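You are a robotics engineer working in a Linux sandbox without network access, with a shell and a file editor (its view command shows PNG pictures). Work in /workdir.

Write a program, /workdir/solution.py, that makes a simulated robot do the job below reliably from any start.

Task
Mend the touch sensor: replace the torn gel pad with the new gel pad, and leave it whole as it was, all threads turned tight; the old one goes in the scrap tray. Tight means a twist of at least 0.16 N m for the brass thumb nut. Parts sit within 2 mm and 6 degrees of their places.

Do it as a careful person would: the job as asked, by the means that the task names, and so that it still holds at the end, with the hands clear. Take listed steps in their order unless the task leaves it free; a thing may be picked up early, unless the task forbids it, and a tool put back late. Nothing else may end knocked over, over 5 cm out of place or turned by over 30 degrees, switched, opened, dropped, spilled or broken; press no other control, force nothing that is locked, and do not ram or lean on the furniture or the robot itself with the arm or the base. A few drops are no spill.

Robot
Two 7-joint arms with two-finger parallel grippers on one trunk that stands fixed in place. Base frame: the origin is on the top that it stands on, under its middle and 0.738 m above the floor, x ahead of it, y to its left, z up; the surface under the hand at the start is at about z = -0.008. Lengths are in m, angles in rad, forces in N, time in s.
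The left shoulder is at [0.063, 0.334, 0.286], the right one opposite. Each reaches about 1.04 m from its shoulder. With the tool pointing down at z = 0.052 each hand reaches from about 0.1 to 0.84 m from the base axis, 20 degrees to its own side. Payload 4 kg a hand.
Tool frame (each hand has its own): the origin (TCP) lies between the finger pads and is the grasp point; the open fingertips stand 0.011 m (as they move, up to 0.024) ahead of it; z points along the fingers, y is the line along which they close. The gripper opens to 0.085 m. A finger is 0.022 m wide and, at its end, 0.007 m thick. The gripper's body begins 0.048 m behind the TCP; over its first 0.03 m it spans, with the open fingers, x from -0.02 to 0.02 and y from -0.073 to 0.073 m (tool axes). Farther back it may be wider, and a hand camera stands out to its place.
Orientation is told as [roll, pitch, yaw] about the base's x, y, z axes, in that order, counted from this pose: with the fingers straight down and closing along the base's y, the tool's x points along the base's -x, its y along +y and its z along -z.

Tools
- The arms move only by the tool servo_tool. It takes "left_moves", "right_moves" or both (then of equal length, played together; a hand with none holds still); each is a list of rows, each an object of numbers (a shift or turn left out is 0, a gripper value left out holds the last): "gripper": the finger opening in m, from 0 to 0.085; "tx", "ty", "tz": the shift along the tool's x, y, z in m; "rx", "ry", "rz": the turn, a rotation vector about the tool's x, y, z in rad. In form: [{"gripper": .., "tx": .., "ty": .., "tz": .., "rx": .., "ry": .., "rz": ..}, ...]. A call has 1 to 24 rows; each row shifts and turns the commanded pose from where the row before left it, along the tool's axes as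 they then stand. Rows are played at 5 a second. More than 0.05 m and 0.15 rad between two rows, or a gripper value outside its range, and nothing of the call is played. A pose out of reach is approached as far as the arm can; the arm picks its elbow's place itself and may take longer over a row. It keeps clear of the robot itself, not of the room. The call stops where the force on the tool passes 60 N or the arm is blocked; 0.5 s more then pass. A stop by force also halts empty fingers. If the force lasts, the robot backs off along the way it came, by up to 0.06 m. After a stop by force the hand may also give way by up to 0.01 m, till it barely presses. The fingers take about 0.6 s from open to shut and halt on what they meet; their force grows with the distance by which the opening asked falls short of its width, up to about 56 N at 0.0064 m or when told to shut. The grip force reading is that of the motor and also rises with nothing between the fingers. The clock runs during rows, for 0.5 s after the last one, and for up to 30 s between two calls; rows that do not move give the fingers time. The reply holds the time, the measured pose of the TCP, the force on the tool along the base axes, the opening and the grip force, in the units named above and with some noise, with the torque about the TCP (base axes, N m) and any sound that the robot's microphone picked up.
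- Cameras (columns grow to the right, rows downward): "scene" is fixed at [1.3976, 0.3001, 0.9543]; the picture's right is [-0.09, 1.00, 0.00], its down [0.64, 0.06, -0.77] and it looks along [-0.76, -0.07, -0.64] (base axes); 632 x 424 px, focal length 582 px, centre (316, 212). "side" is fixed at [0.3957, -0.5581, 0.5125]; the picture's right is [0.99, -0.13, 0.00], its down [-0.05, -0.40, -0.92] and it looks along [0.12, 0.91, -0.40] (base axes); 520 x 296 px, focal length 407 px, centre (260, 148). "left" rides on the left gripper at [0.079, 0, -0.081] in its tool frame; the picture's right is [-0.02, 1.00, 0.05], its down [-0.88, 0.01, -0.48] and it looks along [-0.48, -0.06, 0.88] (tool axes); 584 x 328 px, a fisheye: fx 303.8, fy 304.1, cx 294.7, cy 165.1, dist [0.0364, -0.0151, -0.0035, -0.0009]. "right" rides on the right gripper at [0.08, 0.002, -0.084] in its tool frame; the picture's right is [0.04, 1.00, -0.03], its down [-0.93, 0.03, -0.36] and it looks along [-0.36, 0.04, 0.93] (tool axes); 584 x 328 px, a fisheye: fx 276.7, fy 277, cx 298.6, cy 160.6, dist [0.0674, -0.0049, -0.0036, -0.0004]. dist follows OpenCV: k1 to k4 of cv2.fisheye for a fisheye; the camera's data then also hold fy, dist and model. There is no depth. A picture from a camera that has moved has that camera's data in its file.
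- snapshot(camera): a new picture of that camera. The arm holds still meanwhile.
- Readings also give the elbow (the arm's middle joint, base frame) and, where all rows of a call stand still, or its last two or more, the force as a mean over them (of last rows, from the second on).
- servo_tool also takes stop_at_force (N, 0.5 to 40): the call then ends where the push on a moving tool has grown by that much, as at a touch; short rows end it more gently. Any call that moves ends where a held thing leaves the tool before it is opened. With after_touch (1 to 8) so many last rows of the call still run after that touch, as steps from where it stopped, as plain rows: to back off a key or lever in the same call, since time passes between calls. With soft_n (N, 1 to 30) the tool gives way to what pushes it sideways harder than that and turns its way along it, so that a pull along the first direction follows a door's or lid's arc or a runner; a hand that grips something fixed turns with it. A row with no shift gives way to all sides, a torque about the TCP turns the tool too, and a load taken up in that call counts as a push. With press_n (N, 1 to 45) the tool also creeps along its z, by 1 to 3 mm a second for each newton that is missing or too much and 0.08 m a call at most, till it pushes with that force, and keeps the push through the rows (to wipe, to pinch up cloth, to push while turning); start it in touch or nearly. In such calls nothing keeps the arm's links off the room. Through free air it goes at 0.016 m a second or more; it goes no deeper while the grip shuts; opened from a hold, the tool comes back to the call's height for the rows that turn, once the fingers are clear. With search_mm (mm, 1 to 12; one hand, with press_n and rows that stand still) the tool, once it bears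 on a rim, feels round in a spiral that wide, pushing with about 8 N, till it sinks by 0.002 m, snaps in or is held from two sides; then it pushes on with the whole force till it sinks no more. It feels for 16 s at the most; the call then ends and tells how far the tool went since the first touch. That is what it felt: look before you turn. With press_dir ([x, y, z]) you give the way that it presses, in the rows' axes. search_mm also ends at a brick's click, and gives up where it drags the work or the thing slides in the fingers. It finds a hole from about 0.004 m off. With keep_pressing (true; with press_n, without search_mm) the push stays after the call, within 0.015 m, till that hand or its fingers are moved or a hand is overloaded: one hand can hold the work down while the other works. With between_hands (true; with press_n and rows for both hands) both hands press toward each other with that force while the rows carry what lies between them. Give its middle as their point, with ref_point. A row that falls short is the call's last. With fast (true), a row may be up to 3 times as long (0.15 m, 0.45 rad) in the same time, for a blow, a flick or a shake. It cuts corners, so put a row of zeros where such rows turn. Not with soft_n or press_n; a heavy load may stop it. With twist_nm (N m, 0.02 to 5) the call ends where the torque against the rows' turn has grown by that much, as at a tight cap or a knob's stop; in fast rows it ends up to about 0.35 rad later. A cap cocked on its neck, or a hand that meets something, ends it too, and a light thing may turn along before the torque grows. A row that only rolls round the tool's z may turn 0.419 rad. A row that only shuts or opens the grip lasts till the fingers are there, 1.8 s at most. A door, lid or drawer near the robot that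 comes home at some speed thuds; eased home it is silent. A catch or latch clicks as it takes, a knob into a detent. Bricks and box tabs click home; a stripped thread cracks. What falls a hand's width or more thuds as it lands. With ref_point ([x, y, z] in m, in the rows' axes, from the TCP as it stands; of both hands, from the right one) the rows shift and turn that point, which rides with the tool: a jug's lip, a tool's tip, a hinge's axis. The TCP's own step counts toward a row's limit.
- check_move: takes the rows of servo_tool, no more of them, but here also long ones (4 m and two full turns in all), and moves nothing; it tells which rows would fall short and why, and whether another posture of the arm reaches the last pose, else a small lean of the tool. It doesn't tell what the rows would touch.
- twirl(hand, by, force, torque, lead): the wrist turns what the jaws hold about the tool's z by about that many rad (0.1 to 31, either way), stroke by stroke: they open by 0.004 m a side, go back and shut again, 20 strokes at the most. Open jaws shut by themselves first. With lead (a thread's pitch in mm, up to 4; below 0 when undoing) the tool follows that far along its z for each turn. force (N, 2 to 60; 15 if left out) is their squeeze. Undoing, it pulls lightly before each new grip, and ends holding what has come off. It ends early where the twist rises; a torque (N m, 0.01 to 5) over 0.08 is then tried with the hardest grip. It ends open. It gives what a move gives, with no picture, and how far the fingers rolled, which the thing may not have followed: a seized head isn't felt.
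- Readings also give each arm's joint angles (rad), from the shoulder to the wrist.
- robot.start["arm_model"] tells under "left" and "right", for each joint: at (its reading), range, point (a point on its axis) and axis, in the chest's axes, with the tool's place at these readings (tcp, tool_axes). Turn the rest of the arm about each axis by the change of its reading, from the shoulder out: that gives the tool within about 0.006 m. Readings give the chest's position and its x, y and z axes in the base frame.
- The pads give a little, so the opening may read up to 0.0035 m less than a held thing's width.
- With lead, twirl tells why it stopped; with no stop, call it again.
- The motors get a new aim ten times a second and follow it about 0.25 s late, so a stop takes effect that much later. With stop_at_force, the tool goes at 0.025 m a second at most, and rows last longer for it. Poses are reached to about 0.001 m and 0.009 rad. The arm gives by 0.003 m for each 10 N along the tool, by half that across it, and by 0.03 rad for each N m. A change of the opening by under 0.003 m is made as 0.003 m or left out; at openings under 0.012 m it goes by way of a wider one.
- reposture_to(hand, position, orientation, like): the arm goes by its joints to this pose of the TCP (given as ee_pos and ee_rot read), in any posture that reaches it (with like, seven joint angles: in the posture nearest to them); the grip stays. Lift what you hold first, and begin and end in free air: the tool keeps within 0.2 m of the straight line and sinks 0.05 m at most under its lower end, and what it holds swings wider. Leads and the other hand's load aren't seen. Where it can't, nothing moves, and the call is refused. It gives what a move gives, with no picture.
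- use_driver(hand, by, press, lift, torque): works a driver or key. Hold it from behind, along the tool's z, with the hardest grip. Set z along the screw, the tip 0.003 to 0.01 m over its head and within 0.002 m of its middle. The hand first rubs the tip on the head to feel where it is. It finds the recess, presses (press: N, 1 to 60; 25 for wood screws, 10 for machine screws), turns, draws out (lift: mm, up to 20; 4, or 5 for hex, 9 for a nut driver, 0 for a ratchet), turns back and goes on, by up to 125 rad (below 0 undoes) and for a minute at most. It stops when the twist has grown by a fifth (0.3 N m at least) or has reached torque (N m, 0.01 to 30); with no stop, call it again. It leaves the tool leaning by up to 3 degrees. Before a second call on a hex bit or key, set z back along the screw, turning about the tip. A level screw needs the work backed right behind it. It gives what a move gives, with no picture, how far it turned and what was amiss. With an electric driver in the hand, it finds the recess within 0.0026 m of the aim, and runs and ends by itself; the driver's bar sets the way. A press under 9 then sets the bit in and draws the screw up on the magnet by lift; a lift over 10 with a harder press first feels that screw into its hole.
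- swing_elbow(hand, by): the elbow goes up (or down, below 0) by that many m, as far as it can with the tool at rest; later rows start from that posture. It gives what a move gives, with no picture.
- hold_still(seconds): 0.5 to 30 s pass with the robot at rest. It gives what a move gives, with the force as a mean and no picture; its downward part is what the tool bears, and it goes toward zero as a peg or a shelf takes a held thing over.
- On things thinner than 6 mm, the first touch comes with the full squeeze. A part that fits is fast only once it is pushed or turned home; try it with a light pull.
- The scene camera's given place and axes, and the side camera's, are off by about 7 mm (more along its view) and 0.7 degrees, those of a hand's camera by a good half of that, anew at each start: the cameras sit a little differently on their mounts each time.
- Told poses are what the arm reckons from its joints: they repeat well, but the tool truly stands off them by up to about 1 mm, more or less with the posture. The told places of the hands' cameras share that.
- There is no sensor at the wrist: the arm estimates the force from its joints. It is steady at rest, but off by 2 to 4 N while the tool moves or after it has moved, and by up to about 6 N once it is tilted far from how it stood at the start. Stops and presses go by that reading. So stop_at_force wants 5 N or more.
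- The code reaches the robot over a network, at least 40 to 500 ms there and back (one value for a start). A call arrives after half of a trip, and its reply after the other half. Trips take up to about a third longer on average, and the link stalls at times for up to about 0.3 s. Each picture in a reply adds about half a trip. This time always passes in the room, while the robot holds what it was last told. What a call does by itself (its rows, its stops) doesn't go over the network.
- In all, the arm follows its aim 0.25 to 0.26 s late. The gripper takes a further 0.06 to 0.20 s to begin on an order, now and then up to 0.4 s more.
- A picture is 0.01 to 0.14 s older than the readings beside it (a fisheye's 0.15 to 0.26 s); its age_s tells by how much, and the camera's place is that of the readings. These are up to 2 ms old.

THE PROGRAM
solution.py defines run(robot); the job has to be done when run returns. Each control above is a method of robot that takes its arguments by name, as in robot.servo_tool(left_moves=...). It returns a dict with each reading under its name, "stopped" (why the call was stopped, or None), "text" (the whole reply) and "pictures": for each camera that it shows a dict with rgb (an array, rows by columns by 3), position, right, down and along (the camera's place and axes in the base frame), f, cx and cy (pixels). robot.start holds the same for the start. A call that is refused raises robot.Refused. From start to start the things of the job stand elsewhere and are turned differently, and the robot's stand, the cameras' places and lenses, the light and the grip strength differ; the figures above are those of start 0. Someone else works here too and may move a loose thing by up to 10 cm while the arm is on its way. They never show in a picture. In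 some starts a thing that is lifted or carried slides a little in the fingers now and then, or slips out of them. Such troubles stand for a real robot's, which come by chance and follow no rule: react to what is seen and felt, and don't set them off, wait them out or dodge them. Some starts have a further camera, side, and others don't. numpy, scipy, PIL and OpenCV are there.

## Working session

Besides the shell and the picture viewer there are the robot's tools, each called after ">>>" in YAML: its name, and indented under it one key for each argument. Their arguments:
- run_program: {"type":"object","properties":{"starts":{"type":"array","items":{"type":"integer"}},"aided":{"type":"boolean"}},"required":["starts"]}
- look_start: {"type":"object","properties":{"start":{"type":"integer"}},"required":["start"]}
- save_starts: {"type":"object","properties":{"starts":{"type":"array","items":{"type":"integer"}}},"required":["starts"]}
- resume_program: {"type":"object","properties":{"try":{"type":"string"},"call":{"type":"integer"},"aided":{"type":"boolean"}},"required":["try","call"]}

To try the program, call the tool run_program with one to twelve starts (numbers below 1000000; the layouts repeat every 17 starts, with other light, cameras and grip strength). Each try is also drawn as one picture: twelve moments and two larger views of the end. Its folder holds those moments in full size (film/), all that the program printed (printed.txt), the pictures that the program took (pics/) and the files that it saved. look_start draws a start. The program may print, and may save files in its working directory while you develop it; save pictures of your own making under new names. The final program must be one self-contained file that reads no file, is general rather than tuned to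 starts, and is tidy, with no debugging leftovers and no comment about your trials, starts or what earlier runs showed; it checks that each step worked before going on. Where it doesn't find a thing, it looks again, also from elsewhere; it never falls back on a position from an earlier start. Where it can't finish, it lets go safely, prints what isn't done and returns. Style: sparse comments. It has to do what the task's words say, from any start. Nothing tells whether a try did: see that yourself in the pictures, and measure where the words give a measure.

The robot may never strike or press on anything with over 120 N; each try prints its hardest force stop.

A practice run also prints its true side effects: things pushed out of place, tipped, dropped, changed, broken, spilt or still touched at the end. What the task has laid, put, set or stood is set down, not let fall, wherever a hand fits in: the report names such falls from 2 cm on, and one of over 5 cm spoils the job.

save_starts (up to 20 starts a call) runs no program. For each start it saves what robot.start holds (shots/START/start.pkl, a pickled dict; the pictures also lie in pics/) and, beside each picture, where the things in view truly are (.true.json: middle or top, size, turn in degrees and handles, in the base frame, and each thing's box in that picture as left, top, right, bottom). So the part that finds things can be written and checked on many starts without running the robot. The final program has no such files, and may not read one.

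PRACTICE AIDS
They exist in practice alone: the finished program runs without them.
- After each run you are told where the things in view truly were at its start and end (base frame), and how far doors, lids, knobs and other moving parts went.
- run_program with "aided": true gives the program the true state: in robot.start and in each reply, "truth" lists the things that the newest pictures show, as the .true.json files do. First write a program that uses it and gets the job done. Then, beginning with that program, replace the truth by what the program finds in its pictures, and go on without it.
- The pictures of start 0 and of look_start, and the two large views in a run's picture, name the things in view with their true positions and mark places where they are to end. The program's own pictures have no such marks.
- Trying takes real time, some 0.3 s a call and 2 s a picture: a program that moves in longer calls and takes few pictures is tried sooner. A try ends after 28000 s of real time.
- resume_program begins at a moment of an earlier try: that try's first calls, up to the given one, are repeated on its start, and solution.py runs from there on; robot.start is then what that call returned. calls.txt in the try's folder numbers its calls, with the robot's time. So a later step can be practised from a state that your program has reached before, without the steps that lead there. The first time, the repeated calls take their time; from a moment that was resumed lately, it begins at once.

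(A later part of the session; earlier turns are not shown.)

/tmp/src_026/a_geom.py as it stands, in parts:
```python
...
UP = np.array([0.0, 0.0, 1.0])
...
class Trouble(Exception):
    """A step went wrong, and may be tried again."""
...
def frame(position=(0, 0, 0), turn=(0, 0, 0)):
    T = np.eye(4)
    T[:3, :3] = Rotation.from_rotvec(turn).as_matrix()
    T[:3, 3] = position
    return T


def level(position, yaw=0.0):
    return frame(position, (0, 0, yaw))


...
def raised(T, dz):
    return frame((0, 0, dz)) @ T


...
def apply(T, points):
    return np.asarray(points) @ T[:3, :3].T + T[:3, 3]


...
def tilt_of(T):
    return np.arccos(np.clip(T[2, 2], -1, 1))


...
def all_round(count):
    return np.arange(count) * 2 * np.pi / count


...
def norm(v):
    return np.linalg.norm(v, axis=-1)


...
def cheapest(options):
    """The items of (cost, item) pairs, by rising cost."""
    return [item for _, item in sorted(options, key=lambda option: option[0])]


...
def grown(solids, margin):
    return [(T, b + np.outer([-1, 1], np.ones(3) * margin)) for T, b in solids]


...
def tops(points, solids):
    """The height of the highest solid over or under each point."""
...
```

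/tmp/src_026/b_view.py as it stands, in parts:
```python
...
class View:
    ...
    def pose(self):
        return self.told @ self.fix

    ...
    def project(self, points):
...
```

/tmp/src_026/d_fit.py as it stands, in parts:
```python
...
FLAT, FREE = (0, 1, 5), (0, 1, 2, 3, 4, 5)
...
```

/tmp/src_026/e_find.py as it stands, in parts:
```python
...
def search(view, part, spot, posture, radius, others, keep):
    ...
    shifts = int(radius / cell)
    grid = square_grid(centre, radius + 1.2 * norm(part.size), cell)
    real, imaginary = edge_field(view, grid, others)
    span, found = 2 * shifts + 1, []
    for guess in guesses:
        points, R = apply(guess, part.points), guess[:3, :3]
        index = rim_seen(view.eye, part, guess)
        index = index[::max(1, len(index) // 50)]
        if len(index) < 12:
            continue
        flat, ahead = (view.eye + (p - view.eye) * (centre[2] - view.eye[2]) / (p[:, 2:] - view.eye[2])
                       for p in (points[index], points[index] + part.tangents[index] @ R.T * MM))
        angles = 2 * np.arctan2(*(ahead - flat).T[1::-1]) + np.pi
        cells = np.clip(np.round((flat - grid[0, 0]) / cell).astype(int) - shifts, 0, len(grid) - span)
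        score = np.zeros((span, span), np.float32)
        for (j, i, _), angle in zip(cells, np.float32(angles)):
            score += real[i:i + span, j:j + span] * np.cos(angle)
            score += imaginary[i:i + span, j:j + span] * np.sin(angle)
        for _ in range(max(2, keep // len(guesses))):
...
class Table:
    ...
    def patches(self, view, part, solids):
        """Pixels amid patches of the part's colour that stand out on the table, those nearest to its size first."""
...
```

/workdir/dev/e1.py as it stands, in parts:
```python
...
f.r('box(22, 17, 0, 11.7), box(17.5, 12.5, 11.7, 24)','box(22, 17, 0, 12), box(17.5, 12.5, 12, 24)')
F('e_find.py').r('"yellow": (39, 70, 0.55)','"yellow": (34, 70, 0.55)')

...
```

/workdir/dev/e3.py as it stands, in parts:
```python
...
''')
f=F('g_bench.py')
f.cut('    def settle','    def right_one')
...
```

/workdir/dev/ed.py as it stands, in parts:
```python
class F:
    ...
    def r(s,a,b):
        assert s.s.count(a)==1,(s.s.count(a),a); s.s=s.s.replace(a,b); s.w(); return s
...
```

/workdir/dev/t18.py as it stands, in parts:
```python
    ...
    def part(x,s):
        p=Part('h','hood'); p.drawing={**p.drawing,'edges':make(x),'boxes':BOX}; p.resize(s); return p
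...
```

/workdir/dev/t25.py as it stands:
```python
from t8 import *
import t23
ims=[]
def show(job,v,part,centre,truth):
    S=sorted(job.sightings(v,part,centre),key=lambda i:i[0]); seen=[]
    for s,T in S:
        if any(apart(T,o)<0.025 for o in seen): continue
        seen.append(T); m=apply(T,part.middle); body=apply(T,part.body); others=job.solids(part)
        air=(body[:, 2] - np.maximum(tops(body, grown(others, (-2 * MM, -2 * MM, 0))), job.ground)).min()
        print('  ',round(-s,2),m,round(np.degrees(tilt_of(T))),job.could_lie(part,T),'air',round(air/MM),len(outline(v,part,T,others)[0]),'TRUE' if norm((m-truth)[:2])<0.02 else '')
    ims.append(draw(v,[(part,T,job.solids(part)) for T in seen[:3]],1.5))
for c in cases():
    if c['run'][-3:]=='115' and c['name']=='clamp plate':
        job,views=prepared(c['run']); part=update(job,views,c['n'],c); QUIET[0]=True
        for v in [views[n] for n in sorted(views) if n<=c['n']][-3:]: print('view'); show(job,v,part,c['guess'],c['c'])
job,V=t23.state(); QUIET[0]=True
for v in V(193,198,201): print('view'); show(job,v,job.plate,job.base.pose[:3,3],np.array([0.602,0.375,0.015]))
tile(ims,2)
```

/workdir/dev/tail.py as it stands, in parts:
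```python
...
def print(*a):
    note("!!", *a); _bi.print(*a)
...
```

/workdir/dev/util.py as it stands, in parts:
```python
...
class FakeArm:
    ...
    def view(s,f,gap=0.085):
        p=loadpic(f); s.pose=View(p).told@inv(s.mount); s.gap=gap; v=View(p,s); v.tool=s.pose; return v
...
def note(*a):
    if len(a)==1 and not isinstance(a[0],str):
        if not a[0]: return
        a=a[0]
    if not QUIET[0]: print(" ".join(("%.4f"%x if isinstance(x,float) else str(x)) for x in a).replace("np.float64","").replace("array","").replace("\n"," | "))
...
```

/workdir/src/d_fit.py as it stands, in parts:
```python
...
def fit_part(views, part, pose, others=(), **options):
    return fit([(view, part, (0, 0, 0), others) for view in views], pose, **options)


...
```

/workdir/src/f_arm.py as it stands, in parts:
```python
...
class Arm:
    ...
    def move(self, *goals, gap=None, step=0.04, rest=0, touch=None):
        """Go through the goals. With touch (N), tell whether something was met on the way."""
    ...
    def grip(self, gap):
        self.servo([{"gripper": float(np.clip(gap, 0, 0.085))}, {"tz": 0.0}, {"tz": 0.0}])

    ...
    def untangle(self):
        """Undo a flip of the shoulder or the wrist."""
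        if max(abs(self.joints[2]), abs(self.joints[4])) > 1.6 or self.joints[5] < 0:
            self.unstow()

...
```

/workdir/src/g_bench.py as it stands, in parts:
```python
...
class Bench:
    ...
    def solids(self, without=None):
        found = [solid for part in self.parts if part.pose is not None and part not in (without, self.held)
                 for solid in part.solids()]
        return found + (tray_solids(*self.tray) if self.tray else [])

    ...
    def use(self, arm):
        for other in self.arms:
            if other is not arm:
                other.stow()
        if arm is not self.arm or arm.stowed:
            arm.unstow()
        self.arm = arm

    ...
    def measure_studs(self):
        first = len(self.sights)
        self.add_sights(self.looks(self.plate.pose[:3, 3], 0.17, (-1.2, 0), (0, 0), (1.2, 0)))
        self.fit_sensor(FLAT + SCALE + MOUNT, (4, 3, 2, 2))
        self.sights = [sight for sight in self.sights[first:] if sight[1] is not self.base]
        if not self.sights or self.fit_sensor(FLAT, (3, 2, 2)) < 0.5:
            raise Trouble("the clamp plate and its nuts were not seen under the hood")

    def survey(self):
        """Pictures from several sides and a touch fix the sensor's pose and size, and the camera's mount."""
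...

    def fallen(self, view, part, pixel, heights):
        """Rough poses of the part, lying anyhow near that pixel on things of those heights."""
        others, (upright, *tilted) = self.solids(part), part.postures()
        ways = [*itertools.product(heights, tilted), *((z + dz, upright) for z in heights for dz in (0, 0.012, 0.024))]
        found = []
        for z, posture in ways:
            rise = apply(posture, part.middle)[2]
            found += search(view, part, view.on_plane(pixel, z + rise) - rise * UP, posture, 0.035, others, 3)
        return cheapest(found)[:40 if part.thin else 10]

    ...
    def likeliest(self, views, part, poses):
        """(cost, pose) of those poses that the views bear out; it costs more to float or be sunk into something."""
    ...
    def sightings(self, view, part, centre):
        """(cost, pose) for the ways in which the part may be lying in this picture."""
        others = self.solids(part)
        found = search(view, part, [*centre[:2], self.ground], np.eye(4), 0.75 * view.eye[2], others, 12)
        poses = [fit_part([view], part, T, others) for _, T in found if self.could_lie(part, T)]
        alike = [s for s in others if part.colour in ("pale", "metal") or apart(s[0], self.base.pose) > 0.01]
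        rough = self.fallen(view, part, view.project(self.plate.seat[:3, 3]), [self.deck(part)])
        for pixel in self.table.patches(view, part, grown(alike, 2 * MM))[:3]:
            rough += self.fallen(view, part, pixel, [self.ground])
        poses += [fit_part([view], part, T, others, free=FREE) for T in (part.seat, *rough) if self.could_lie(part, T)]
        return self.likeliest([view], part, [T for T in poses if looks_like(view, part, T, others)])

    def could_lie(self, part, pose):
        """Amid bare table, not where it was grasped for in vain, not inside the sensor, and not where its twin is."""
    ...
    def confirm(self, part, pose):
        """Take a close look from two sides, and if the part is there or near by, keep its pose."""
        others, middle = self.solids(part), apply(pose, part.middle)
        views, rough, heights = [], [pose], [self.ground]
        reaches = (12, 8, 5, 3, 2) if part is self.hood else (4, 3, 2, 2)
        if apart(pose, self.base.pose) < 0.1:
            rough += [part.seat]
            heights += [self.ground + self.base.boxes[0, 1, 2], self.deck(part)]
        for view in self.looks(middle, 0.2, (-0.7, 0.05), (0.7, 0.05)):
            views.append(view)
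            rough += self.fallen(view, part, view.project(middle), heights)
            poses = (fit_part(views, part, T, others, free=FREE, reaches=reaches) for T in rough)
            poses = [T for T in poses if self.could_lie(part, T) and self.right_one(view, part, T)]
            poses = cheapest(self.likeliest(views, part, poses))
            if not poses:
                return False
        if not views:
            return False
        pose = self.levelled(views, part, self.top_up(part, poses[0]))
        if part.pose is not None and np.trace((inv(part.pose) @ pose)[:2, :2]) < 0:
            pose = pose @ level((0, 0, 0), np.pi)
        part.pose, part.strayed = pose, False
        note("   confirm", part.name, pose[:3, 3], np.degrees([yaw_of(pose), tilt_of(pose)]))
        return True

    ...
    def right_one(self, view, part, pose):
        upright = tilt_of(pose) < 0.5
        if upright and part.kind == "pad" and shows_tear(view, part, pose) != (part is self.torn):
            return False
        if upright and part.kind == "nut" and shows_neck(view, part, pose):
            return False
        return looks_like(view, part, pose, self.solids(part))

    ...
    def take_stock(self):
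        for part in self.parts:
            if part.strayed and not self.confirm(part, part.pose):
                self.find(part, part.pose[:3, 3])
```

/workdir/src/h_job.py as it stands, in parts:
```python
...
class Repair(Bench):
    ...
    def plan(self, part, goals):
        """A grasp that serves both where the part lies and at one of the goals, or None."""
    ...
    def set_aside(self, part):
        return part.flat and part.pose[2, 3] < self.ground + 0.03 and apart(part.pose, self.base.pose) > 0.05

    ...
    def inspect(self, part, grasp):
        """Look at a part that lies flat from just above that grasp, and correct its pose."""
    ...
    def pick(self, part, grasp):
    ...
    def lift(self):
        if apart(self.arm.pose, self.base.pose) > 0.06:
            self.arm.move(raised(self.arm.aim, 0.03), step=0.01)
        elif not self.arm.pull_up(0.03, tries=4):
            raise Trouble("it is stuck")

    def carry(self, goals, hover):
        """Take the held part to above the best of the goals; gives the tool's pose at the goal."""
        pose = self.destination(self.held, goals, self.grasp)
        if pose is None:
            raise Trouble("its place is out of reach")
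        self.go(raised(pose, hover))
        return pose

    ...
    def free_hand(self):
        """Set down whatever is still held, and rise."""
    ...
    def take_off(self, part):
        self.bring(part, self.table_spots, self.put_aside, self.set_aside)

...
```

View /tmp/a.png

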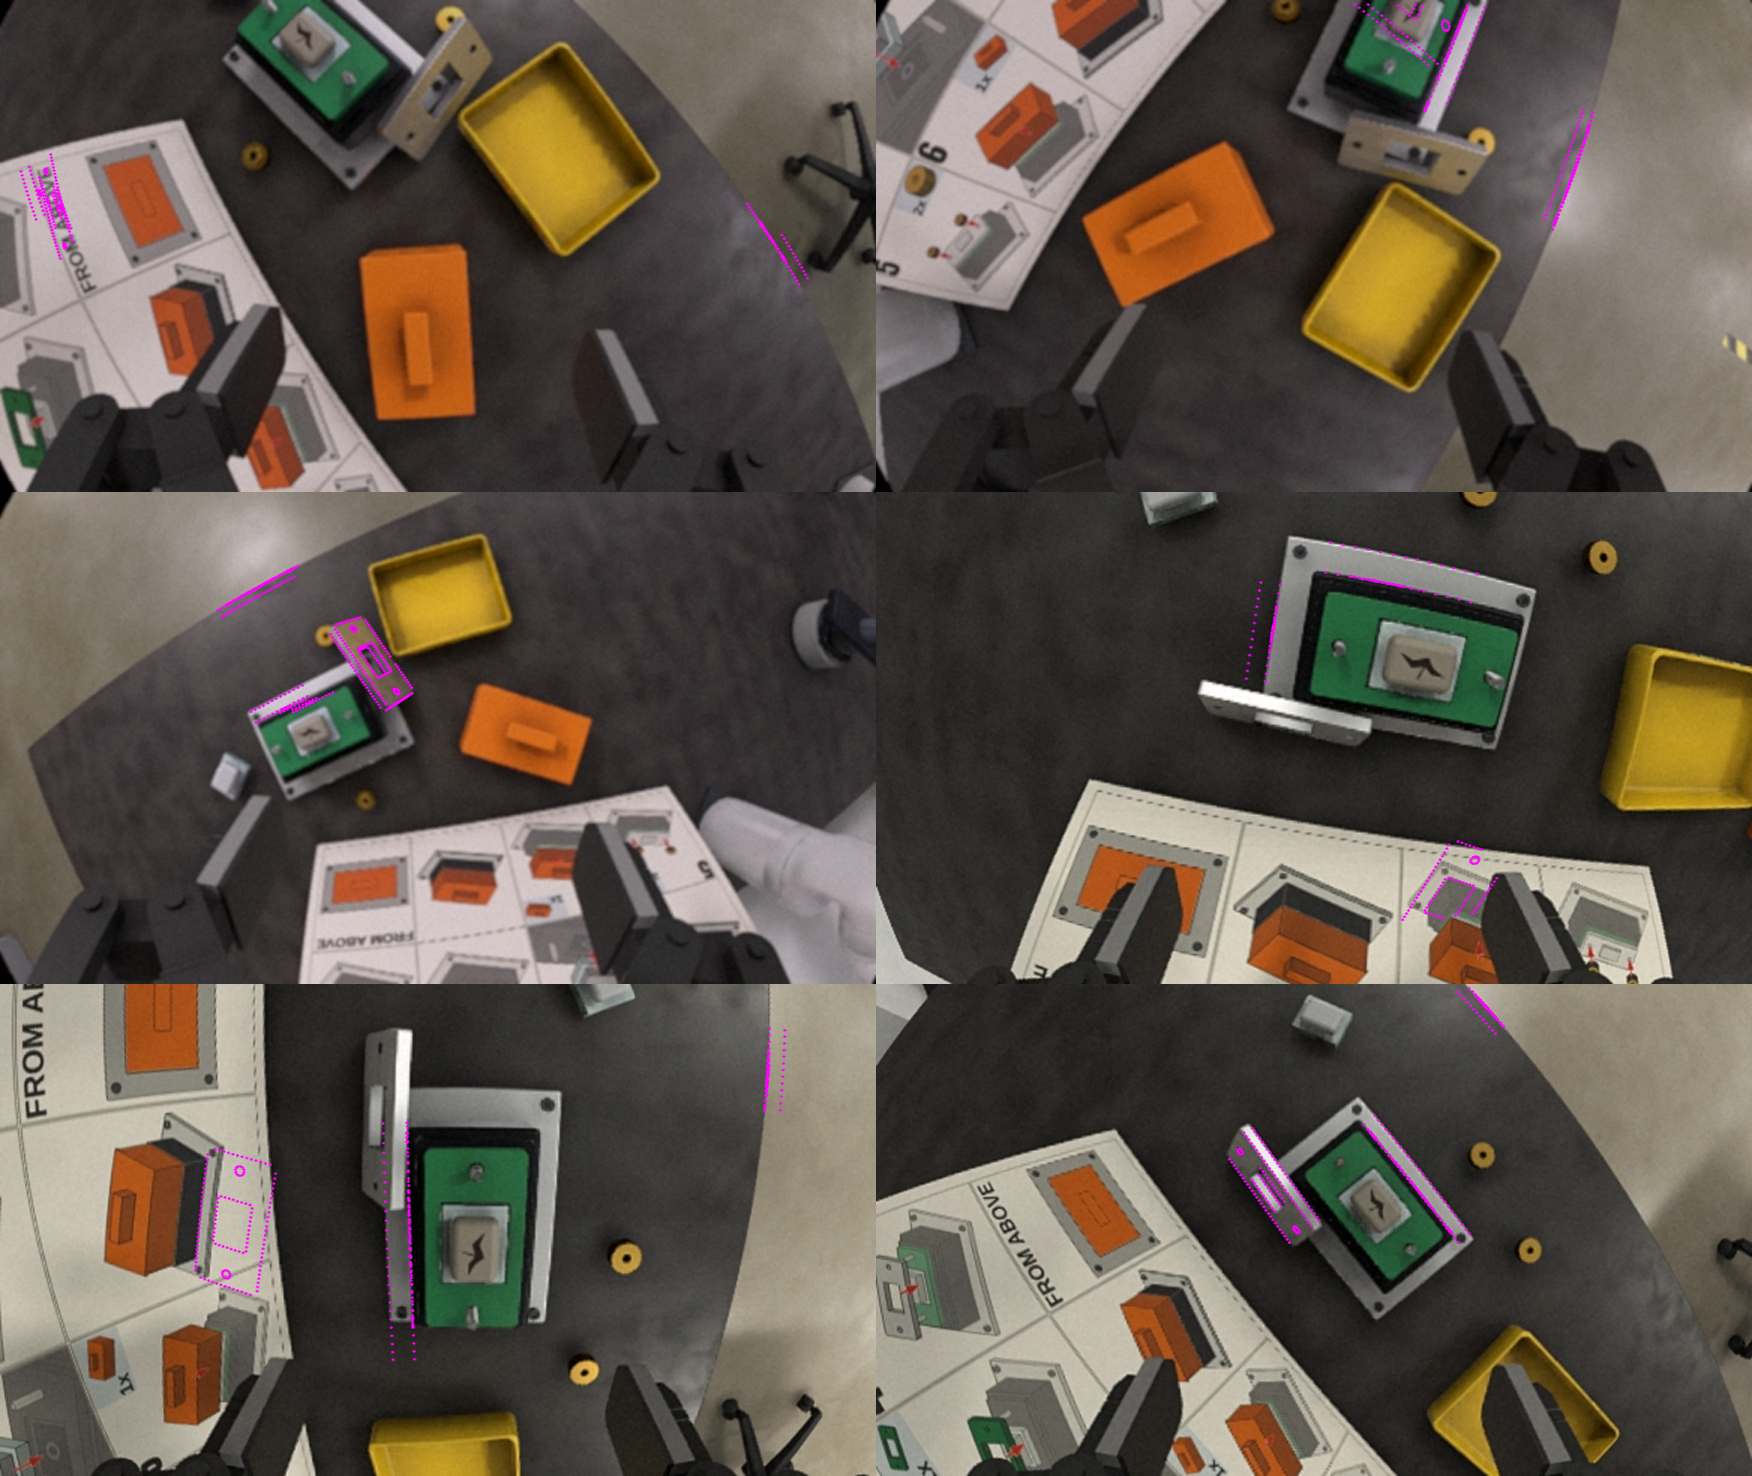

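```bash
cd /workdir; python3 - <<'E'
import sys; sys.path.insert(0,'dev')
from ed import F
e=F('e_find.py')
e.r("""        if len(index) < 12:
            continue
""","""        edge_on = part.thin and abs(R[:, 2] @ (centre - view.eye)) < 0.35 * norm(centre - view.eye)
        if len(index) < 12 or edge_on:
            continue
""")
g=F('g_bench.py')
g.r("def fallen(self, view, part, pixel, heights):","def fallen(self, view, part, pixel, heights, radius=0.035):")
g.r("posture, 0.035, others, 3)","posture, radius, others, 3)")
g.r("""        for pixel in self.table.patches(""","""        rough += self.fallen(view, part, view.project(self.base.pose[:3, 3] + 0.02 * UP), [self.ground], 0.12)
        for pixel in self.table.patches(""")
g.r("""            poses = (fit_part(views, part, T, others, free=FREE, reaches=reaches) for T in rough)
            poses = [T for T in poses if self.could_lie(part, T) and self.right_one(view, part, T)]
            poses = cheapest(self.likeliest(views, part, poses))
            if not poses:
                return False
        if not views:
            return False
""","""        poses = (fit_part(views, part, T, others, free=FREE, reaches=reaches) for T in rough if views)
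        poses = [T for T in poses if self.could_lie(part, T) and self.right_one(views[-1], part, T)]
        poses = cheapest(self.likeliest(views, part, poses))
        if not poses:
            return False
""")
E
cd dev; python3 t25.py | grep -v "^sensor\|^tray"; python3 t23.py | tail -12
```

```text
view
   0.86 [0.5834 0.2949 0.0209] 58 True air -1 195 TRUE
   0.66 [0.5024 0.6975 0.0075] 23 True air -3 92 
   0.64 [0.5799 0.2727 0.0623] 85 True air 8 67 
   0.6 [ 0.3208  0.4135 -0.0002] 0 True air 0 76 
   0.52 [0.5378 0.6825 0.0147] 25 True air 0 142 
   0.46 [0.5294 0.7284 0.032 ] 12 True air 21 109 
view
   0.86 [0.5836 0.2945 0.0212] 57 True air 0 195 TRUE
   0.52 [0.5973 0.3955 0.1021] 30 True air 3 74 
   0.5 [0.5746 0.2795 0.0525] 87 True air 3 65 TRUE
view
   0.88 [0.5834 0.2953 0.0211] 57 True air -1 196 TRUE
   0.74 [0.7515 0.2583 0.0265] 67 True air 1 119 
   0.71 [0.7173 0.2482 0.0438] 67 True air -9 174 
   0.48 [0.5942 0.2774 0.0569] 62 True air 0 196 
view
   0.59 [ 0.4185  0.3757 -0.0041] 0 True air 0 89 
view
   0.67 [0.7955 0.2286 0.0019] 53 True air -15 117 
   0.51 [ 0.481   0.4109 -0.0041] 0 True air 0 142 
view
   0.91 [0.6023 0.3746 0.0124] 61 True air -3 132 TRUE
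   0.64 [0.6106 0.3328 0.0675] 12 True air 2 142 
   0.63 [ 0.4247  0.3617 -0.0041] 0 True air 0 99 
   0.58 [0.7722 0.2249 0.0245] 58 True air -14 69 
   0.53 [0.5051 0.4175 0.0033] 11 True air -2 131 
   likeliest 2 clamp plate [((0.92), ([0.6021, 0.3742, 0.0156]), 61), ((0.92), ([0.6021, 0.3742, 0.0156]), 61), ((0.92), ([0.6021, 0.3742, 0.0156]), 61)]
   confirm clamp plate [0.6041 0.3717 0.0138] [37.3856 61.1244]
True
time 2.183577299118042
0.007473977999701625 [0.6424 0.3831 0.0477] yaw -142.1852197983647 0.003617039967454917 -0.5039736430281583 risk 0 wrist [0.7333 0.2641 0.3192]
 to [0.7191 0.4072 0.0454] yaw 130.9461060342566 2.0109834660074817e-16 -0.5707963267948964 risk 0 tilt 0.9999999999999999
   likeliest 2 clamp plate [((0.9), ([0.6021, 0.3744, 0.0158]), 61), ((0.9), ([0.6021, 0.3744, 0.0158]), 61), ((0.9), ([0.6021, 0.3744, 0.0158]), 61)]
   confirm clamp plate [0.6041 0.3718 0.014 ] [37.574  61.1202]
True
time 2.1784160137176514
0.007473977999701625 [0.6424 0.3833 0.0478] yaw -142.23507107346813 0.0016095639043414262 -0.5040482698622719 risk 0 wrist [0.7337 0.2646 0.3193]
 to [0.7191 0.4072 0.0454] yaw 130.9461060342566 2.0109834660074817e-16 -0.5707963267948964 risk 0 tilt 0.9999999999999999
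```

```bash
cd /workdir; python3 - <<'E'
import sys; sys.path.insert(0,'dev')
from ed import F
g=F('g_bench.py')
g.r("self.could_lie(part, T) and self.right_one(views[-1], part, T)]","self.could_lie(part, T) and all(self.right_one(view, part, T) for view in views)]")
E
cat > dev/drop5.py <<'E'


def _truth(robot, name):
    for _, _, d in robot.calls[::-1]:
        t = [(t["centre"], t["tilt"]) for t in d.get("truth") or [] if t["name"] == name and "centre" in t]
        if t: return t
def _run(robot):
    job = Repair(robot); rng = np.random.default_rng(int(np.asarray(robot.start["pictures"]["scene"]["rgb"]).sum()))
    job.survey(); job.take_off(job.hood); job.measure_studs()
    for nut in job.nuts: job.take_off(nut)
    def leaning(part):
        tilt = rng.choice([0.85, 1.0, 1.15, 1.3, 1.45]); short = rng.random() < 0.2
        P = frame(turn=(min(tilt, 1.15) if short else tilt, 0, 0)) @ level((0, 0, 0), np.pi / 2 * short) @ frame(-part.middle)
        P = raised(P, 0.011 - apply(P, part.body)[:, 2].min()); goals = []
        for side in all_round(4):
            x, cost = rng.uniform(-0.05, 0.05), rng.uniform(0, 30)
            for y in np.arange(0.03, 0.15, 0.002):
                T = job.base.pose @ level((0, 0, 0), side) @ level((x, -y, 0)) @ P; b = apply(T, part.body)
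                if (b[:, 2] > tops(b, grown(job.solids(part), 0.002))).all():
                    goals += [(cost, T @ level((0, 0, 0), a)) for a in (0, np.pi)]; break
        return goals
    dead = set()
    for part in [job.plate, job.ring] * 4:
        if dead or _time.time() - _T0 > 1900: continue
        note("=== drop", part.name)
        try:
            try:
                job.use(job.main_arm); job.take_stock(); job.arm.untangle()
                for _ in range(6):
                    goals = leaning(part); grasp = job.plan(part, goals)
                    if grasp: break
                job.inspect(part, grasp); job.pick(part, grasp); job.lift(); job.carry(goals, 0.0)
                job.arm.grip(job.grasp.width + 0.014); job.arm.move(job.arm.aim @ frame((0, 0, -0.02)), step=0.005)
                raise Trouble("dropped (test)")
            except Trouble as e:
                note(str(e)); job.free_hand()
            job.take_stock()
            print("LANDED", part.name, apply(part.pose, part.middle), round(np.degrees(tilt_of(part.pose))), _truth(robot, part.name))
            if not job.set_aside(part): job.take_off(part); print("   RECOVERED", _truth(robot, part.name))
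        except Lost as e:
            print("LOST", e, _truth(robot, part.name)); dead.add(part); part.strayed = False; job.free_hand()
E
python3 dev/build.py /workdir/dev/drop5.py; python3 dev/lint.py
```

```text
1828 lines
```

>>> run_program:
  starts: [107,108,109,110,111,112,113,114,115,116,117,173]
  aided: true

```text
start 107: the program ran to its end; ended at 1368 s after 520 calls; force stops 0; side effects: none; picture: runs/027_start107/film.png
truly, at the start (base frame, m): new gel pad middle [0.549, 0.465, 0.006], turned 112.0 degrees; dust hood middle [0.447, 0.285, 0.076], turned 47.0 degrees; scrap tray top [0.368, 0.054, -0.002], turned 71.0 degrees; leaflet middle [0.304, 0.542, 0.135], turned 49.0 degrees; scrap tray middle [0.368, 0.054, 0.008], turned 71.0 degrees
truly, at the end (base frame, m): new gel pad middle [0.549, 0.465, 0.006], turned 112.0 degrees; light ring middle [0.552, 0.225, -0.001], turned 47.0 degrees; clamp plate middle [0.647, 0.327, -0.002], turned 96.0 degrees; brass thumb nut middle [0.539, 0.391, 0.002], turned 62.0 degrees; brass thumb nut middle [0.477, 0.435, 0.002], turned 76.0 degrees; dust hood middle [0.177, 0.029, 0.029], turned -88.0 degrees; torn gel pad middle [0.447, 0.285, 0.06], turned 47.0 degrees; scrap tray top [0.368, 0.054, -0.002], turned 71.0 degrees; scrap tray middle [0.368, 0.054, 0.008], turned 71.0 degrees; leaflet middle [0.304, 0.542, 0.135], turned 49.0 degrees
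LANDED clamp plate [0.4835 0.1754 0.0023] 5 [([0.484, 0.176, 0.003], 5)]
   RECOVERED [([0.612, 0.359, -0.002], 0)]
LANDED light ring [0.4826 0.3681 0.0316] 41 [([0.483, 0.368, 0.031], 41)]
   RECOVERED [([0.552, 0.225, -0.001], 0)]
LANDED clamp plate [0.5392 0.3417 0.0028] 9 [([0.54, 0.342, 0.003], 9)]
   RECOVERED [([0.612, 0.36, -0.002], 0)]
LANDED light ring [0.4227 0.1853 0.0037] 11 [([0.423, 0.185, 0.004], 11)]
   RECOVERED [([0.551, 0.225, -0.001], 0)]
LANDED clamp plate [0.3996 0.1873 0.0032] 11 [([0.4, 0.188, 0.003], 11)]
   RECOVERED [([0.612, 0.36, -0.002], 0)]
LANDED light ring [0.4997 0.334  0.0284] 65 [([0.5, 0.335, 0.028], 65)]
light ring: the fingers missed it
   RECOVERED [([0.552, 0.225, -0.001], 0)]
LANDED clamp plate [ 0.6461  0.3268 -0.0023] 0 [([0.647, 0.327, -0.002], 0)]
LANDED light ring [0.482  0.3584 0.0195] 60 [([0.482, 0.359, 0.019], 59)]
   RECOVERED [([0.552, 0.225, -0.001], 0)]
wall 1223

start 108: the program ran to its end; ended at 1387 s after 537 calls; force stops 0; side effects: none; picture: runs/027_start108/film.png
truly, at the start (base frame, m): new gel pad middle [0.672, 0.23, 0.006], turned -131.0 degrees; dust hood middle [0.541, 0.237, 0.07], turned 41.0 degrees; scrap tray top [0.397, 0.063, -0.001], turned 49.0 degrees; leaflet middle [0.4, 0.517, 0.119], turned 56.0 degrees; scrap tray middle [0.397, 0.063, 0.009], turned 49.0 degrees
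truly, at the end (base frame, m): new gel pad middle [0.672, 0.23, 0.006], turned -131.0 degrees; light ring middle [0.499, 0.262, 0.033], turned 131.0 degrees; clamp plate middle [0.361, 0.237, -0.001], turned 176.0 degrees; brass thumb nut middle [0.647, 0.312, 0.002], turned 71.0 degrees; brass thumb nut middle [0.482, 0.327, 0.002], turned -179.0 degrees; dust hood middle [0.571, 0.402, 0.027], turned -4.0 degrees; torn gel pad middle [0.541, 0.237, 0.055], turned 41.0 degrees; scrap tray top [0.394, 0.059, -0.001], turned 49.0 degrees; scrap tray middle [0.394, 0.059, 0.009], turned 49.0 degrees
LANDED clamp plate [0.5885 0.1871 0.0245] 35 [([0.588, 0.187, 0.024], 34)]
   RECOVERED [([0.362, 0.207, -0.001], 0)]
LANDED light ring [ 0.614   0.1798 -0.0012] 0 [([0.614, 0.18, -0.001], 180)]
LANDED clamp plate [0.4722 0.1578 0.0035] 6 [([0.472, 0.158, 0.003], 6)]
   RECOVERED [([0.362, 0.206, -0.001], 0)]
LANDED light ring [0.488  0.2051 0.0378] 62 [([0.488, 0.205, 0.038], 118)]
   RECOVERED [([0.601, 0.131, -0.001], 180)]
LANDED clamp plate [0.4934 0.1522 0.0035] 12 [([0.493, 0.153, 0.004], 12)]
   RECOVERED [([0.362, 0.207, -0.001], 0)]
LANDED light ring [ 0.5674  0.1555 -0.0012] 0 [([0.55, 0.177, 0.028], 123)]
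LANDED clamp plate [0.452  0.2511 0.0033] 8 [([0.362, 0.207, -0.001], 0)]
   RECOVERED [([0.361, 0.237, -0.001], 0)]
LOST the light ring was not found [([0.499, 0.262, 0.033], 131)]
wall 1258

start 109: the program ran to its end; ended at 759 s after 184 calls; force stops 0; side effects: none; picture: runs/027_start109/film.png
truly, at the start (base frame, m): new gel pad middle [0.622, 0.4, 0.01], turned 143.0 degrees; dust hood middle [0.52, 0.268, 0.083], turned 52.0 degrees; scrap tray top [0.458, 0.053, 0.001], turned 71.0 degrees; leaflet middle [0.387, 0.527, 0.137], turned 61.0 degrees; scrap tray middle [0.458, 0.053, 0.011], turned 71.0 degrees
truly, at the end (base frame, m): 
LANDED clamp plate [0.4285 0.331  0.0015] 0 [([0.422, 0.331, 0.014], 169)]
Traceback (most recent call last):
  File "solution.py", line 1784, in run
    try: _run(r)
         ~~~~^^^
  File "solution.py", line 1819, in _run
    job.inspect(part, grasp); job.pick(part, grasp); job.lift(); job.carry(goals, 0.0)
    ~~~~~~~~~~~^^^^^^^^^^^^^
  File "solution.py", line 1465, in inspect
    gap, others = min(0.085, grasp.width + 0.03), self.solids(part)
                             ^^^^^^^^^^^
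AttributeError: 'NoneType' object has no attribute 'width'

wall 716

start 110: the program ran to its end; ended at 700 s after 152 calls; force stops 0; side effects: none; picture: runs/027_start110/film.png
truly, at the start (base frame, m): new gel pad middle [0.727, 0.504, 0.007], turned -15.0 degrees; dust hood middle [0.547, 0.422, 0.074], turned 51.0 degrees; scrap tray top [0.492, 0.221, -0.001], turned 50.0 degrees; leaflet middle [0.264, 0.556, 0.139], turned 44.0 degrees; scrap tray middle [0.492, 0.221, 0.009], turned 50.0 degrees
truly, at the end (base frame, m): new gel pad middle [0.727, 0.504, 0.007], turned -15.0 degrees; light ring middle [0.547, 0.422, 0.054], turned 51.0 degrees; clamp plate middle [0.547, 0.422, 0.062], turned 51.0 degrees; brass thumb nut middle [0.622, 0.527, 0.003], turned -129.0 degrees; brass thumb nut middle [0.441, 0.451, 0.003], turned -105.0 degrees; dust hood middle [0.397, 0.346, 0.028], turned -39.0 degrees; torn gel pad middle [0.547, 0.422, 0.058], turned 51.0 degrees; scrap tray top [0.492, 0.221, -0.001], turned 50.0 degrees; leaflet middle [0.264, 0.556, 0.139], turned 44.0 degrees; scrap tray middle [0.492, 0.221, 0.009], turned 50.0 degrees
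Traceback (most recent call last):
  File "solution.py", line 1784, in run
    try: _run(r)
         ~~~~^^^
  File "solution.py", line 1819, in _run
    job.inspect(part, grasp); job.pick(part, grasp); job.lift(); job.carry(goals, 0.0)
    ~~~~~~~~~~~^^^^^^^^^^^^^
  File "solution.py", line 1465, in inspect
    gap, others = min(0.085, grasp.width + 0.03), self.solids(part)
                             ^^^^^^^^^^^
AttributeError: 'NoneType' object has no attribute 'width'

wall 689

start 111: the program ran to its end; ended at 733 s after 151 calls; force stops 0; side effects: none; picture: runs/027_start111/film.png
truly, at the start (base frame, m): new gel pad middle [0.776, 0.506, 0.002], turned -173.0 degrees; dust hood middle [0.651, 0.345, 0.067], turned 41.0 degrees; scrap tray top [0.501, 0.148, -0.006], turned 18.0 degrees; leaflet middle [0.432, 0.485, 0.126], turned 30.0 degrees; scrap tray middle [0.501, 0.148, 0.004], turned 18.0 degrees
truly, at the end (base frame, m): new gel pad middle [0.776, 0.506, 0.002], turned -173.0 degrees; light ring middle [0.651, 0.345, 0.048], turned 41.0 degrees; clamp plate middle [0.651, 0.345, 0.056], turned 41.0 degrees; brass thumb nut middle [0.622, 0.209, -0.002], turned 101.0 degrees; brass thumb nut middle [0.532, 0.375, -0.002], turned -110.0 degrees; dust hood middle [0.472, 0.285, 0.023], turned -4.0 degrees; torn gel pad middle [0.651, 0.345, 0.052], turned 41.0 degrees; scrap tray top [0.501, 0.148, -0.006], turned 18.0 degrees; leaflet middle [0.432, 0.485, 0.126], turned 30.0 degrees; scrap tray middle [0.501, 0.148, 0.004], turned 18.0 degrees
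Traceback (most recent call last):
  File "solution.py", line 1784, in run
    try: _run(r)
         ~~~~^^^
  File "solution.py", line 1819, in _run
    job.inspect(part, grasp); job.pick(part, grasp); job.lift(); job.carry(goals, 0.0)
    ~~~~~~~~~~~^^^^^^^^^^^^^
  File "solution.py", line 1465, in inspect
    gap, others = min(0.085, grasp.width + 0.03), self.solids(part)
                             ^^^^^^^^^^^
AttributeError: 'NoneType' object has no attribute 'width'

wall 703

start 112: the program ran to its end; ended at 1185 s after 431 calls; force stops 0; side effects: none; picture: runs/027_start112/film.png
truly, at the start (base frame, m): new gel pad middle [0.527, 0.596, 0.008], turned 78.0 degrees; dust hood middle [0.575, 0.415, 0.083], turned 52.0 degrees; scrap tray top [0.433, 0.23, -0.001], turned 55.0 degrees; leaflet middle [0.344, 0.618, 0.137], turned 61.0 degrees; scrap tray middle [0.433, 0.23, 0.009], turned 55.0 degrees
truly, at the end (base frame, m): new gel pad middle [0.527, 0.596, 0.008], turned 78.0 degrees; light ring middle [0.321, 0.115, 0.0], turned 142.0 degrees; clamp plate middle [0.469, 0.366, 0.024], turned -24.0 degrees; brass thumb nut middle [0.605, 0.565, 0.004], turned 52.0 degrees; brass thumb nut middle [0.577, 0.265, 0.004], turned -8.0 degrees; dust hood middle [0.456, 0.46, 0.032], turned 52.0 degrees; torn gel pad middle [0.575, 0.416, 0.066], turned 52.0 degrees; scrap tray top [0.433, 0.23, -0.001], turned 55.0 degrees; scrap tray middle [0.433, 0.23, 0.009], turned 55.0 degrees; leaflet middle [0.344, 0.618, 0.137], turned 61.0 degrees
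LANDED clamp plate [0.7037 0.4791 0.0045] 5 [([0.704, 0.48, 0.005], 5)]
   RECOVERED [([0.665, 0.326, 0.0], 0)]
LANDED light ring [0.5237 0.3216 0.0297] 34 [([0.524, 0.322, 0.03], 35)]
   RECOVERED [([0.321, 0.115, 0.0], 0)]
LOST the clamp plate was not found [([0.469, 0.366, 0.024], 78)]
wall 1205

start 113: the program ran to its end; ended at 1162 s after 474 calls; force stops 0; side effects: none; picture: runs/027_start113/film.png
truly, at the start (base frame, m): new gel pad middle [0.274, -0.577, 0.01], turned 60.0 degrees; dust hood middle [0.336, -0.449, 0.076], turned -46.0 degrees; scrap tray top [0.196, -0.259, 0.002], turned -70.0 degrees; leaflet middle [0.546, -0.274, 0.124], turned -56.0 degrees
truly, at the end (base frame, m): new gel pad middle [0.274, -0.577, 0.01], turned 60.0 degrees; light ring middle [0.486, -0.493, 0.003], turned -92.0 degrees; clamp plate middle [0.243, -0.491, 0.002], turned 138.0 degrees; brass thumb nut middle [0.442, -0.404, 0.006], turned 147.0 degrees; brass thumb nut middle [0.403, -0.353, 0.006], turned 138.0 degrees; dust hood middle [0.276, -0.088, 0.031], turned 44.0 degrees; torn gel pad middle [0.336, -0.449, 0.061], turned -46.0 degrees; scrap tray top [0.196, -0.259, 0.002], turned -70.0 degrees; leaflet middle [0.546, -0.274, 0.124], turned -56.0 degrees; scrap tray middle [0.196, -0.259, 0.012], turned -70.0 degrees
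LANDED clamp plate [ 0.2646 -0.4704  0.0074] 12 [([0.264, -0.471, 0.007], 11)]
   RECOVERED [([0.487, -0.493, 0.002], 0)]
LANDED light ring [ 0.2613 -0.4652  0.0083] 13 [([0.261, -0.465, 0.008], 12)]
   RECOVERED [([0.336, -0.267, 0.003], 0)]
LANDED clamp plate [ 0.455  -0.5871  0.0017] 0 [([0.455, -0.587, 0.002], 0)]
LANDED light ring [ 0.3141 -0.5299  0.007 ] 9 [([0.314, -0.53, 0.007], 10)]
   RECOVERED [([0.337, -0.268, 0.003], 0)]
LANDED clamp plate [ 0.3773 -0.3808  0.0065] 8 [([0.377, -0.381, 0.006], 9)]
   RECOVERED [([0.486, -0.494, 0.002], 0)]
LANDED light ring [ 0.3202 -0.5286  0.0303] 36 [([0.32, -0.529, 0.03], 36)]
   RECOVERED [([0.352, -0.267, 0.003], 0)]
LANDED clamp plate [ 0.2433 -0.4907  0.0017] 0 [([0.243, -0.491, 0.002], 0)]
LANDED light ring [ 0.3636 -0.3857  0.0319] 38 [([0.364, -0.386, 0.032], 38)]
   RECOVERED [([0.486, -0.493, 0.003], 0)]
wall 1108

start 114: the program ran to its end; ended at 1358 s after 441 calls; force stops 0; side effects: none; picture: runs/027_start114/film.png
truly, at the start (base frame, m): new gel pad middle [0.594, 0.458, 0.007], turned -108.0 degrees; dust hood middle [0.597, 0.287, 0.081], turned 40.0 degrees; scrap tray top [0.436, 0.18, -0.003], turned 52.0 degrees; scrap tray middle [0.436, 0.18, 0.008], turned 52.0 degrees; leaflet middle [0.373, 0.511, 0.133], turned 31.0 degrees
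truly, at the end (base frame, m): new gel pad middle [0.594, 0.458, 0.007], turned -108.0 degrees; light ring middle [0.642, 0.167, -0.001], turned 40.0 degrees; clamp plate middle [0.519, 0.4, -0.002], turned -124.0 degrees; brass thumb nut middle [0.524, 0.406, 0.006], turned -35.0 degrees; brass thumb nut middle [0.537, 0.136, 0.002], turned 175.0 degrees; dust hood middle [0.388, 0.316, 0.03], turned 40.0 degrees; torn gel pad middle [0.596, 0.288, 0.065], turned 40.0 degrees; scrap tray top [0.436, 0.18, -0.003], turned 52.0 degrees; leaflet middle [0.373, 0.511, 0.133], turned 31.0 degrees; scrap tray middle [0.436, 0.18, 0.008], turned 52.0 degrees
LANDED clamp plate [0.5463 0.3348 0.005 ] 15 [([0.545, 0.335, 0.004], 13)]
   RECOVERED [([0.641, 0.167, -0.002], 0)]
LANDED light ring [0.5529 0.3384 0.0057] 14 [([0.552, 0.339, 0.005], 14)]
   RECOVERED [([0.702, 0.406, -0.001], 0)]
LANDED clamp plate [0.5384 0.2465 0.0443] 59 [([0.538, 0.247, 0.044], 59)]
   RECOVERED [([0.267, 0.002, -0.002], 0)]
LANDED light ring [0.6524 0.2183 0.0044] 7 [([0.652, 0.219, 0.004], 7)]
   RECOVERED [([0.642, 0.167, -0.001], 0)]
LANDED clamp plate [ 0.5194  0.3994 -0.0013] 0 [([0.519, 0.4, -0.002], 180)]
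LANDED light ring [ 0.6431  0.1659 -0.0017] 0 [([0.642, 0.167, -0.001], 0)]
Traceback (most recent call last):
  File "solution.py", line 1784, in run
    try: _run(r)
         ~~~~^^^
  File "solution.py", line 1819, in _run
    job.inspect(part, grasp); job.pick(part, grasp); job.lift(); job.carry(goals, 0.0)
    ~~~~~~~~~~~^^^^^^^^^^^^^
  File "solution.py", line 1465, in inspect
    gap, others = min(0.085, grasp.width + 0.03), self.solids(part)
                             ^^^^^^^^^^^
AttributeError: 'NoneType' object has no attribute 'width'

wall 1246

start 115: the program ran to its end; ended at 643 s after 146 calls; force stops 0; side effects: none; picture: runs/027_start115/film.png
truly, at the start (base frame, m): new gel pad middle [0.71, 0.489, 0.009], turned 81.0 degrees; dust hood middle [0.609, 0.386, 0.083], turned 45.0 degrees; scrap tray top [0.54, 0.197, 0.0], turned 37.0 degrees; leaflet middle [0.328, 0.507, 0.139], turned 30.0 degrees; scrap tray middle [0.54, 0.197, 0.011], turned 37.0 degrees
truly, at the end (base frame, m): new gel pad middle [0.71, 0.489, 0.009], turned 81.0 degrees; light ring middle [0.609, 0.386, 0.061], turned 45.0 degrees; clamp plate middle [0.609, 0.386, 0.07], turned 45.0 degrees; brass thumb nut middle [0.654, 0.265, 0.004], turned -124.0 degrees; brass thumb nut middle [0.49, 0.415, 0.004], turned 10.0 degrees; dust hood middle [0.415, 0.309, 0.033], turned 0.0 degrees; torn gel pad middle [0.609, 0.386, 0.066], turned 45.0 degrees; scrap tray top [0.54, 0.197, 0.0], turned 37.0 degrees; leaflet middle [0.328, 0.507, 0.139], turned 30.0 degrees; scrap tray middle [0.54, 0.197, 0.011], turned 37.0 degrees
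Traceback (most recent call last):
  File "solution.py", line 1784, in run
    try: _run(r)
         ~~~~^^^
  File "solution.py", line 1819, in _run
    job.inspect(part, grasp); job.pick(part, grasp); job.lift(); job.carry(goals, 0.0)
    ~~~~~~~~~~~^^^^^^^^^^^^^
  File "solution.py", line 1465, in inspect
    gap, others = min(0.085, grasp.width + 0.03), self.solids(part)
                             ^^^^^^^^^^^
AttributeError: 'NoneType' object has no attribute 'width'

wall 646

start 116: the program ran to its end; ended at 771 s after 197 calls; force stops 0; side effects: none; picture: runs/027_start116/film.png
truly, at the start (base frame, m): new gel pad middle [0.716, 0.314, 0.009], turned -67.0 degrees; dust hood middle [0.514, 0.247, 0.078], turned 45.0 degrees; scrap tray top [0.32, 0.104, 0.0], turned 7.0 degrees; leaflet middle [0.435, 0.506, 0.122], turned 59.0 degrees; scrap tray middle [0.32, 0.104, 0.011], turned 7.0 degrees
truly, at the end (base frame, m): new gel pad middle [0.716, 0.314, 0.009], turned -67.0 degrees; light ring middle [0.514, 0.248, 0.057], turned 44.0 degrees; clamp plate middle [0.605, 0.173, 0.001], turned 45.0 degrees; brass thumb nut middle [0.454, 0.126, 0.004], turned -164.0 degrees; brass thumb nut middle [0.65, 0.292, 0.004], turned -136.0 degrees; dust hood middle [0.619, 0.412, 0.031], turned 44.0 degrees; torn gel pad middle [0.514, 0.247, 0.061], turned 45.0 degrees; scrap tray top [0.32, 0.104, 0.0], turned 7.0 degrees; scrap tray middle [0.32, 0.104, 0.011], turned 7.0 degrees; leaflet middle [0.435, 0.506, 0.122], turned 59.0 degrees
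LANDED clamp plate [0.4387 0.2162 0.0373] 49 [([0.438, 0.216, 0.037], 49)]
   RECOVERED [([0.605, 0.173, 0.001], 0)]
Traceback (most recent call last):
  File "solution.py", line 1784, in run
    try: _run(r)
         ~~~~^^^
  File "solution.py", line 1819, in _run
    job.inspect(part, grasp); job.pick(part, grasp); job.lift(); job.carry(goals, 0.0)
    ~~~~~~~~~~~^^^^^^^^^^^^^
  File "solution.py", line 1465, in inspect
    gap, others = min(0.085, grasp.width + 0.03), self.solids(part)
                             ^^^^^^^^^^^
AttributeError: 'NoneType' object has no attribute 'width'

wall 785

start 117: the program ran to its end; ended at 547 s after 152 calls; force stops 0; side effects: ts nut1 was dropped, not set down; picture: runs/027_start117/film.png
truly, at the start (base frame, m): new gel pad middle [0.107, 0.212, 0.004], turned -75.0 degrees; dust hood middle [0.144, 0.065, 0.077], turned 96.0 degrees; scrap tray top [0.216, -0.158, -0.005], turned 95.0 degrees; scrap tray middle [0.216, -0.158, 0.006], turned 95.0 degrees
truly, at the end (base frame, m): 
first thumb nut: stopped in row 10 (right hand): the held thing left the tool; the commanded pose is now the measured one
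first thumb nut: the fingers missed it
 above exception, another exception occurred:

Traceback (most recent call last):
  File "solution.py", line 1784, in run
    try: _run(r)
         ~~~~^^^
  File "solution.py", line 1797, in _run
    for nut in job.nuts: job.take_off(nut)
                         ~~~~~~~~~~~~^^^^^
  File "solution.py", line 1696, in take_off
    self.bring(part, self.table_spots, self.put_aside, self.set_aside)
    ~~~~~~~~~~^^^^^^^^^^^^^^^^^^^^^^^^^^^^^^^^^^^^^^^^^^^^^^^^^^^^^^^^
  File "solution.py", line 1692, in bring
    self.free_hand()
    ~~~~~~~~~~~~~~^^
  File "solution.py", line 1653, in free_hand
    arm.move(raised(arm.aim, 0.04), step=0.01)
    ~~~~~~~~^^^^^^^^^^^^^^^^^^^^^^^^^^^^^^^^^^
  File "solution.py", line 865, in move
    self.check_aim()
    ~~~~~~~~~~~~~~^^
  File "solution.py", line 873, in check_aim
    raise Trouble("the arm fell short")
<run_path>.Trouble: the arm fell short

wall 552

start 173: the program ran to its end; ended at 613 s after 154 calls; force stops 0; side effects: none; picture: runs/027_start173/film.png
truly, at the start (base frame, m): new gel pad middle [0.745, 0.341, 0.003], turned 66.0 degrees; dust hood middle [0.59, 0.299, 0.068], turned 41.0 degrees; scrap tray top [0.405, 0.148, -0.004], turned 48.0 degrees; leaflet middle [0.419, 0.45, 0.131], turned 41.0 degrees; scrap tray middle [0.405, 0.148, 0.007], turned 48.0 degrees
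truly, at the end (base frame, m): new gel pad middle [0.745, 0.341, 0.003], turned 66.0 degrees; light ring middle [0.59, 0.299, 0.049], turned 41.0 degrees; clamp plate middle [0.59, 0.299, 0.057], turned 41.0 degrees; brass thumb nut middle [0.559, 0.164, -0.001], turned 44.0 degrees; brass thumb nut middle [0.621, 0.193, -0.001], turned 41.0 degrees; dust hood middle [0.26, 0.059, 0.024], turned -49.0 degrees; torn gel pad middle [0.59, 0.299, 0.053], turned 41.0 degrees; scrap tray top [0.405, 0.148, -0.004], turned 48.0 degrees; scrap tray middle [0.405, 0.148, 0.007], turned 48.0 degrees; leaflet middle [0.419, 0.45, 0.131], turned 41.0 degrees
Traceback (most recent call last):
  File "solution.py", line 1784, in run
    try: _run(r)
         ~~~~^^^
  File "solution.py", line 1819, in _run
    job.inspect(part, grasp); job.pick(part, grasp); job.lift(); job.carry(goals, 0.0)
    ~~~~~~~~~~~^^^^^^^^^^^^^
  File "solution.py", line 1465, in inspect
    gap, others = min(0.085, grasp.width + 0.03), self.solids(part)
                             ^^^^^^^^^^^
AttributeError: 'NoneType' object has no attribute 'width'

wall 657
```

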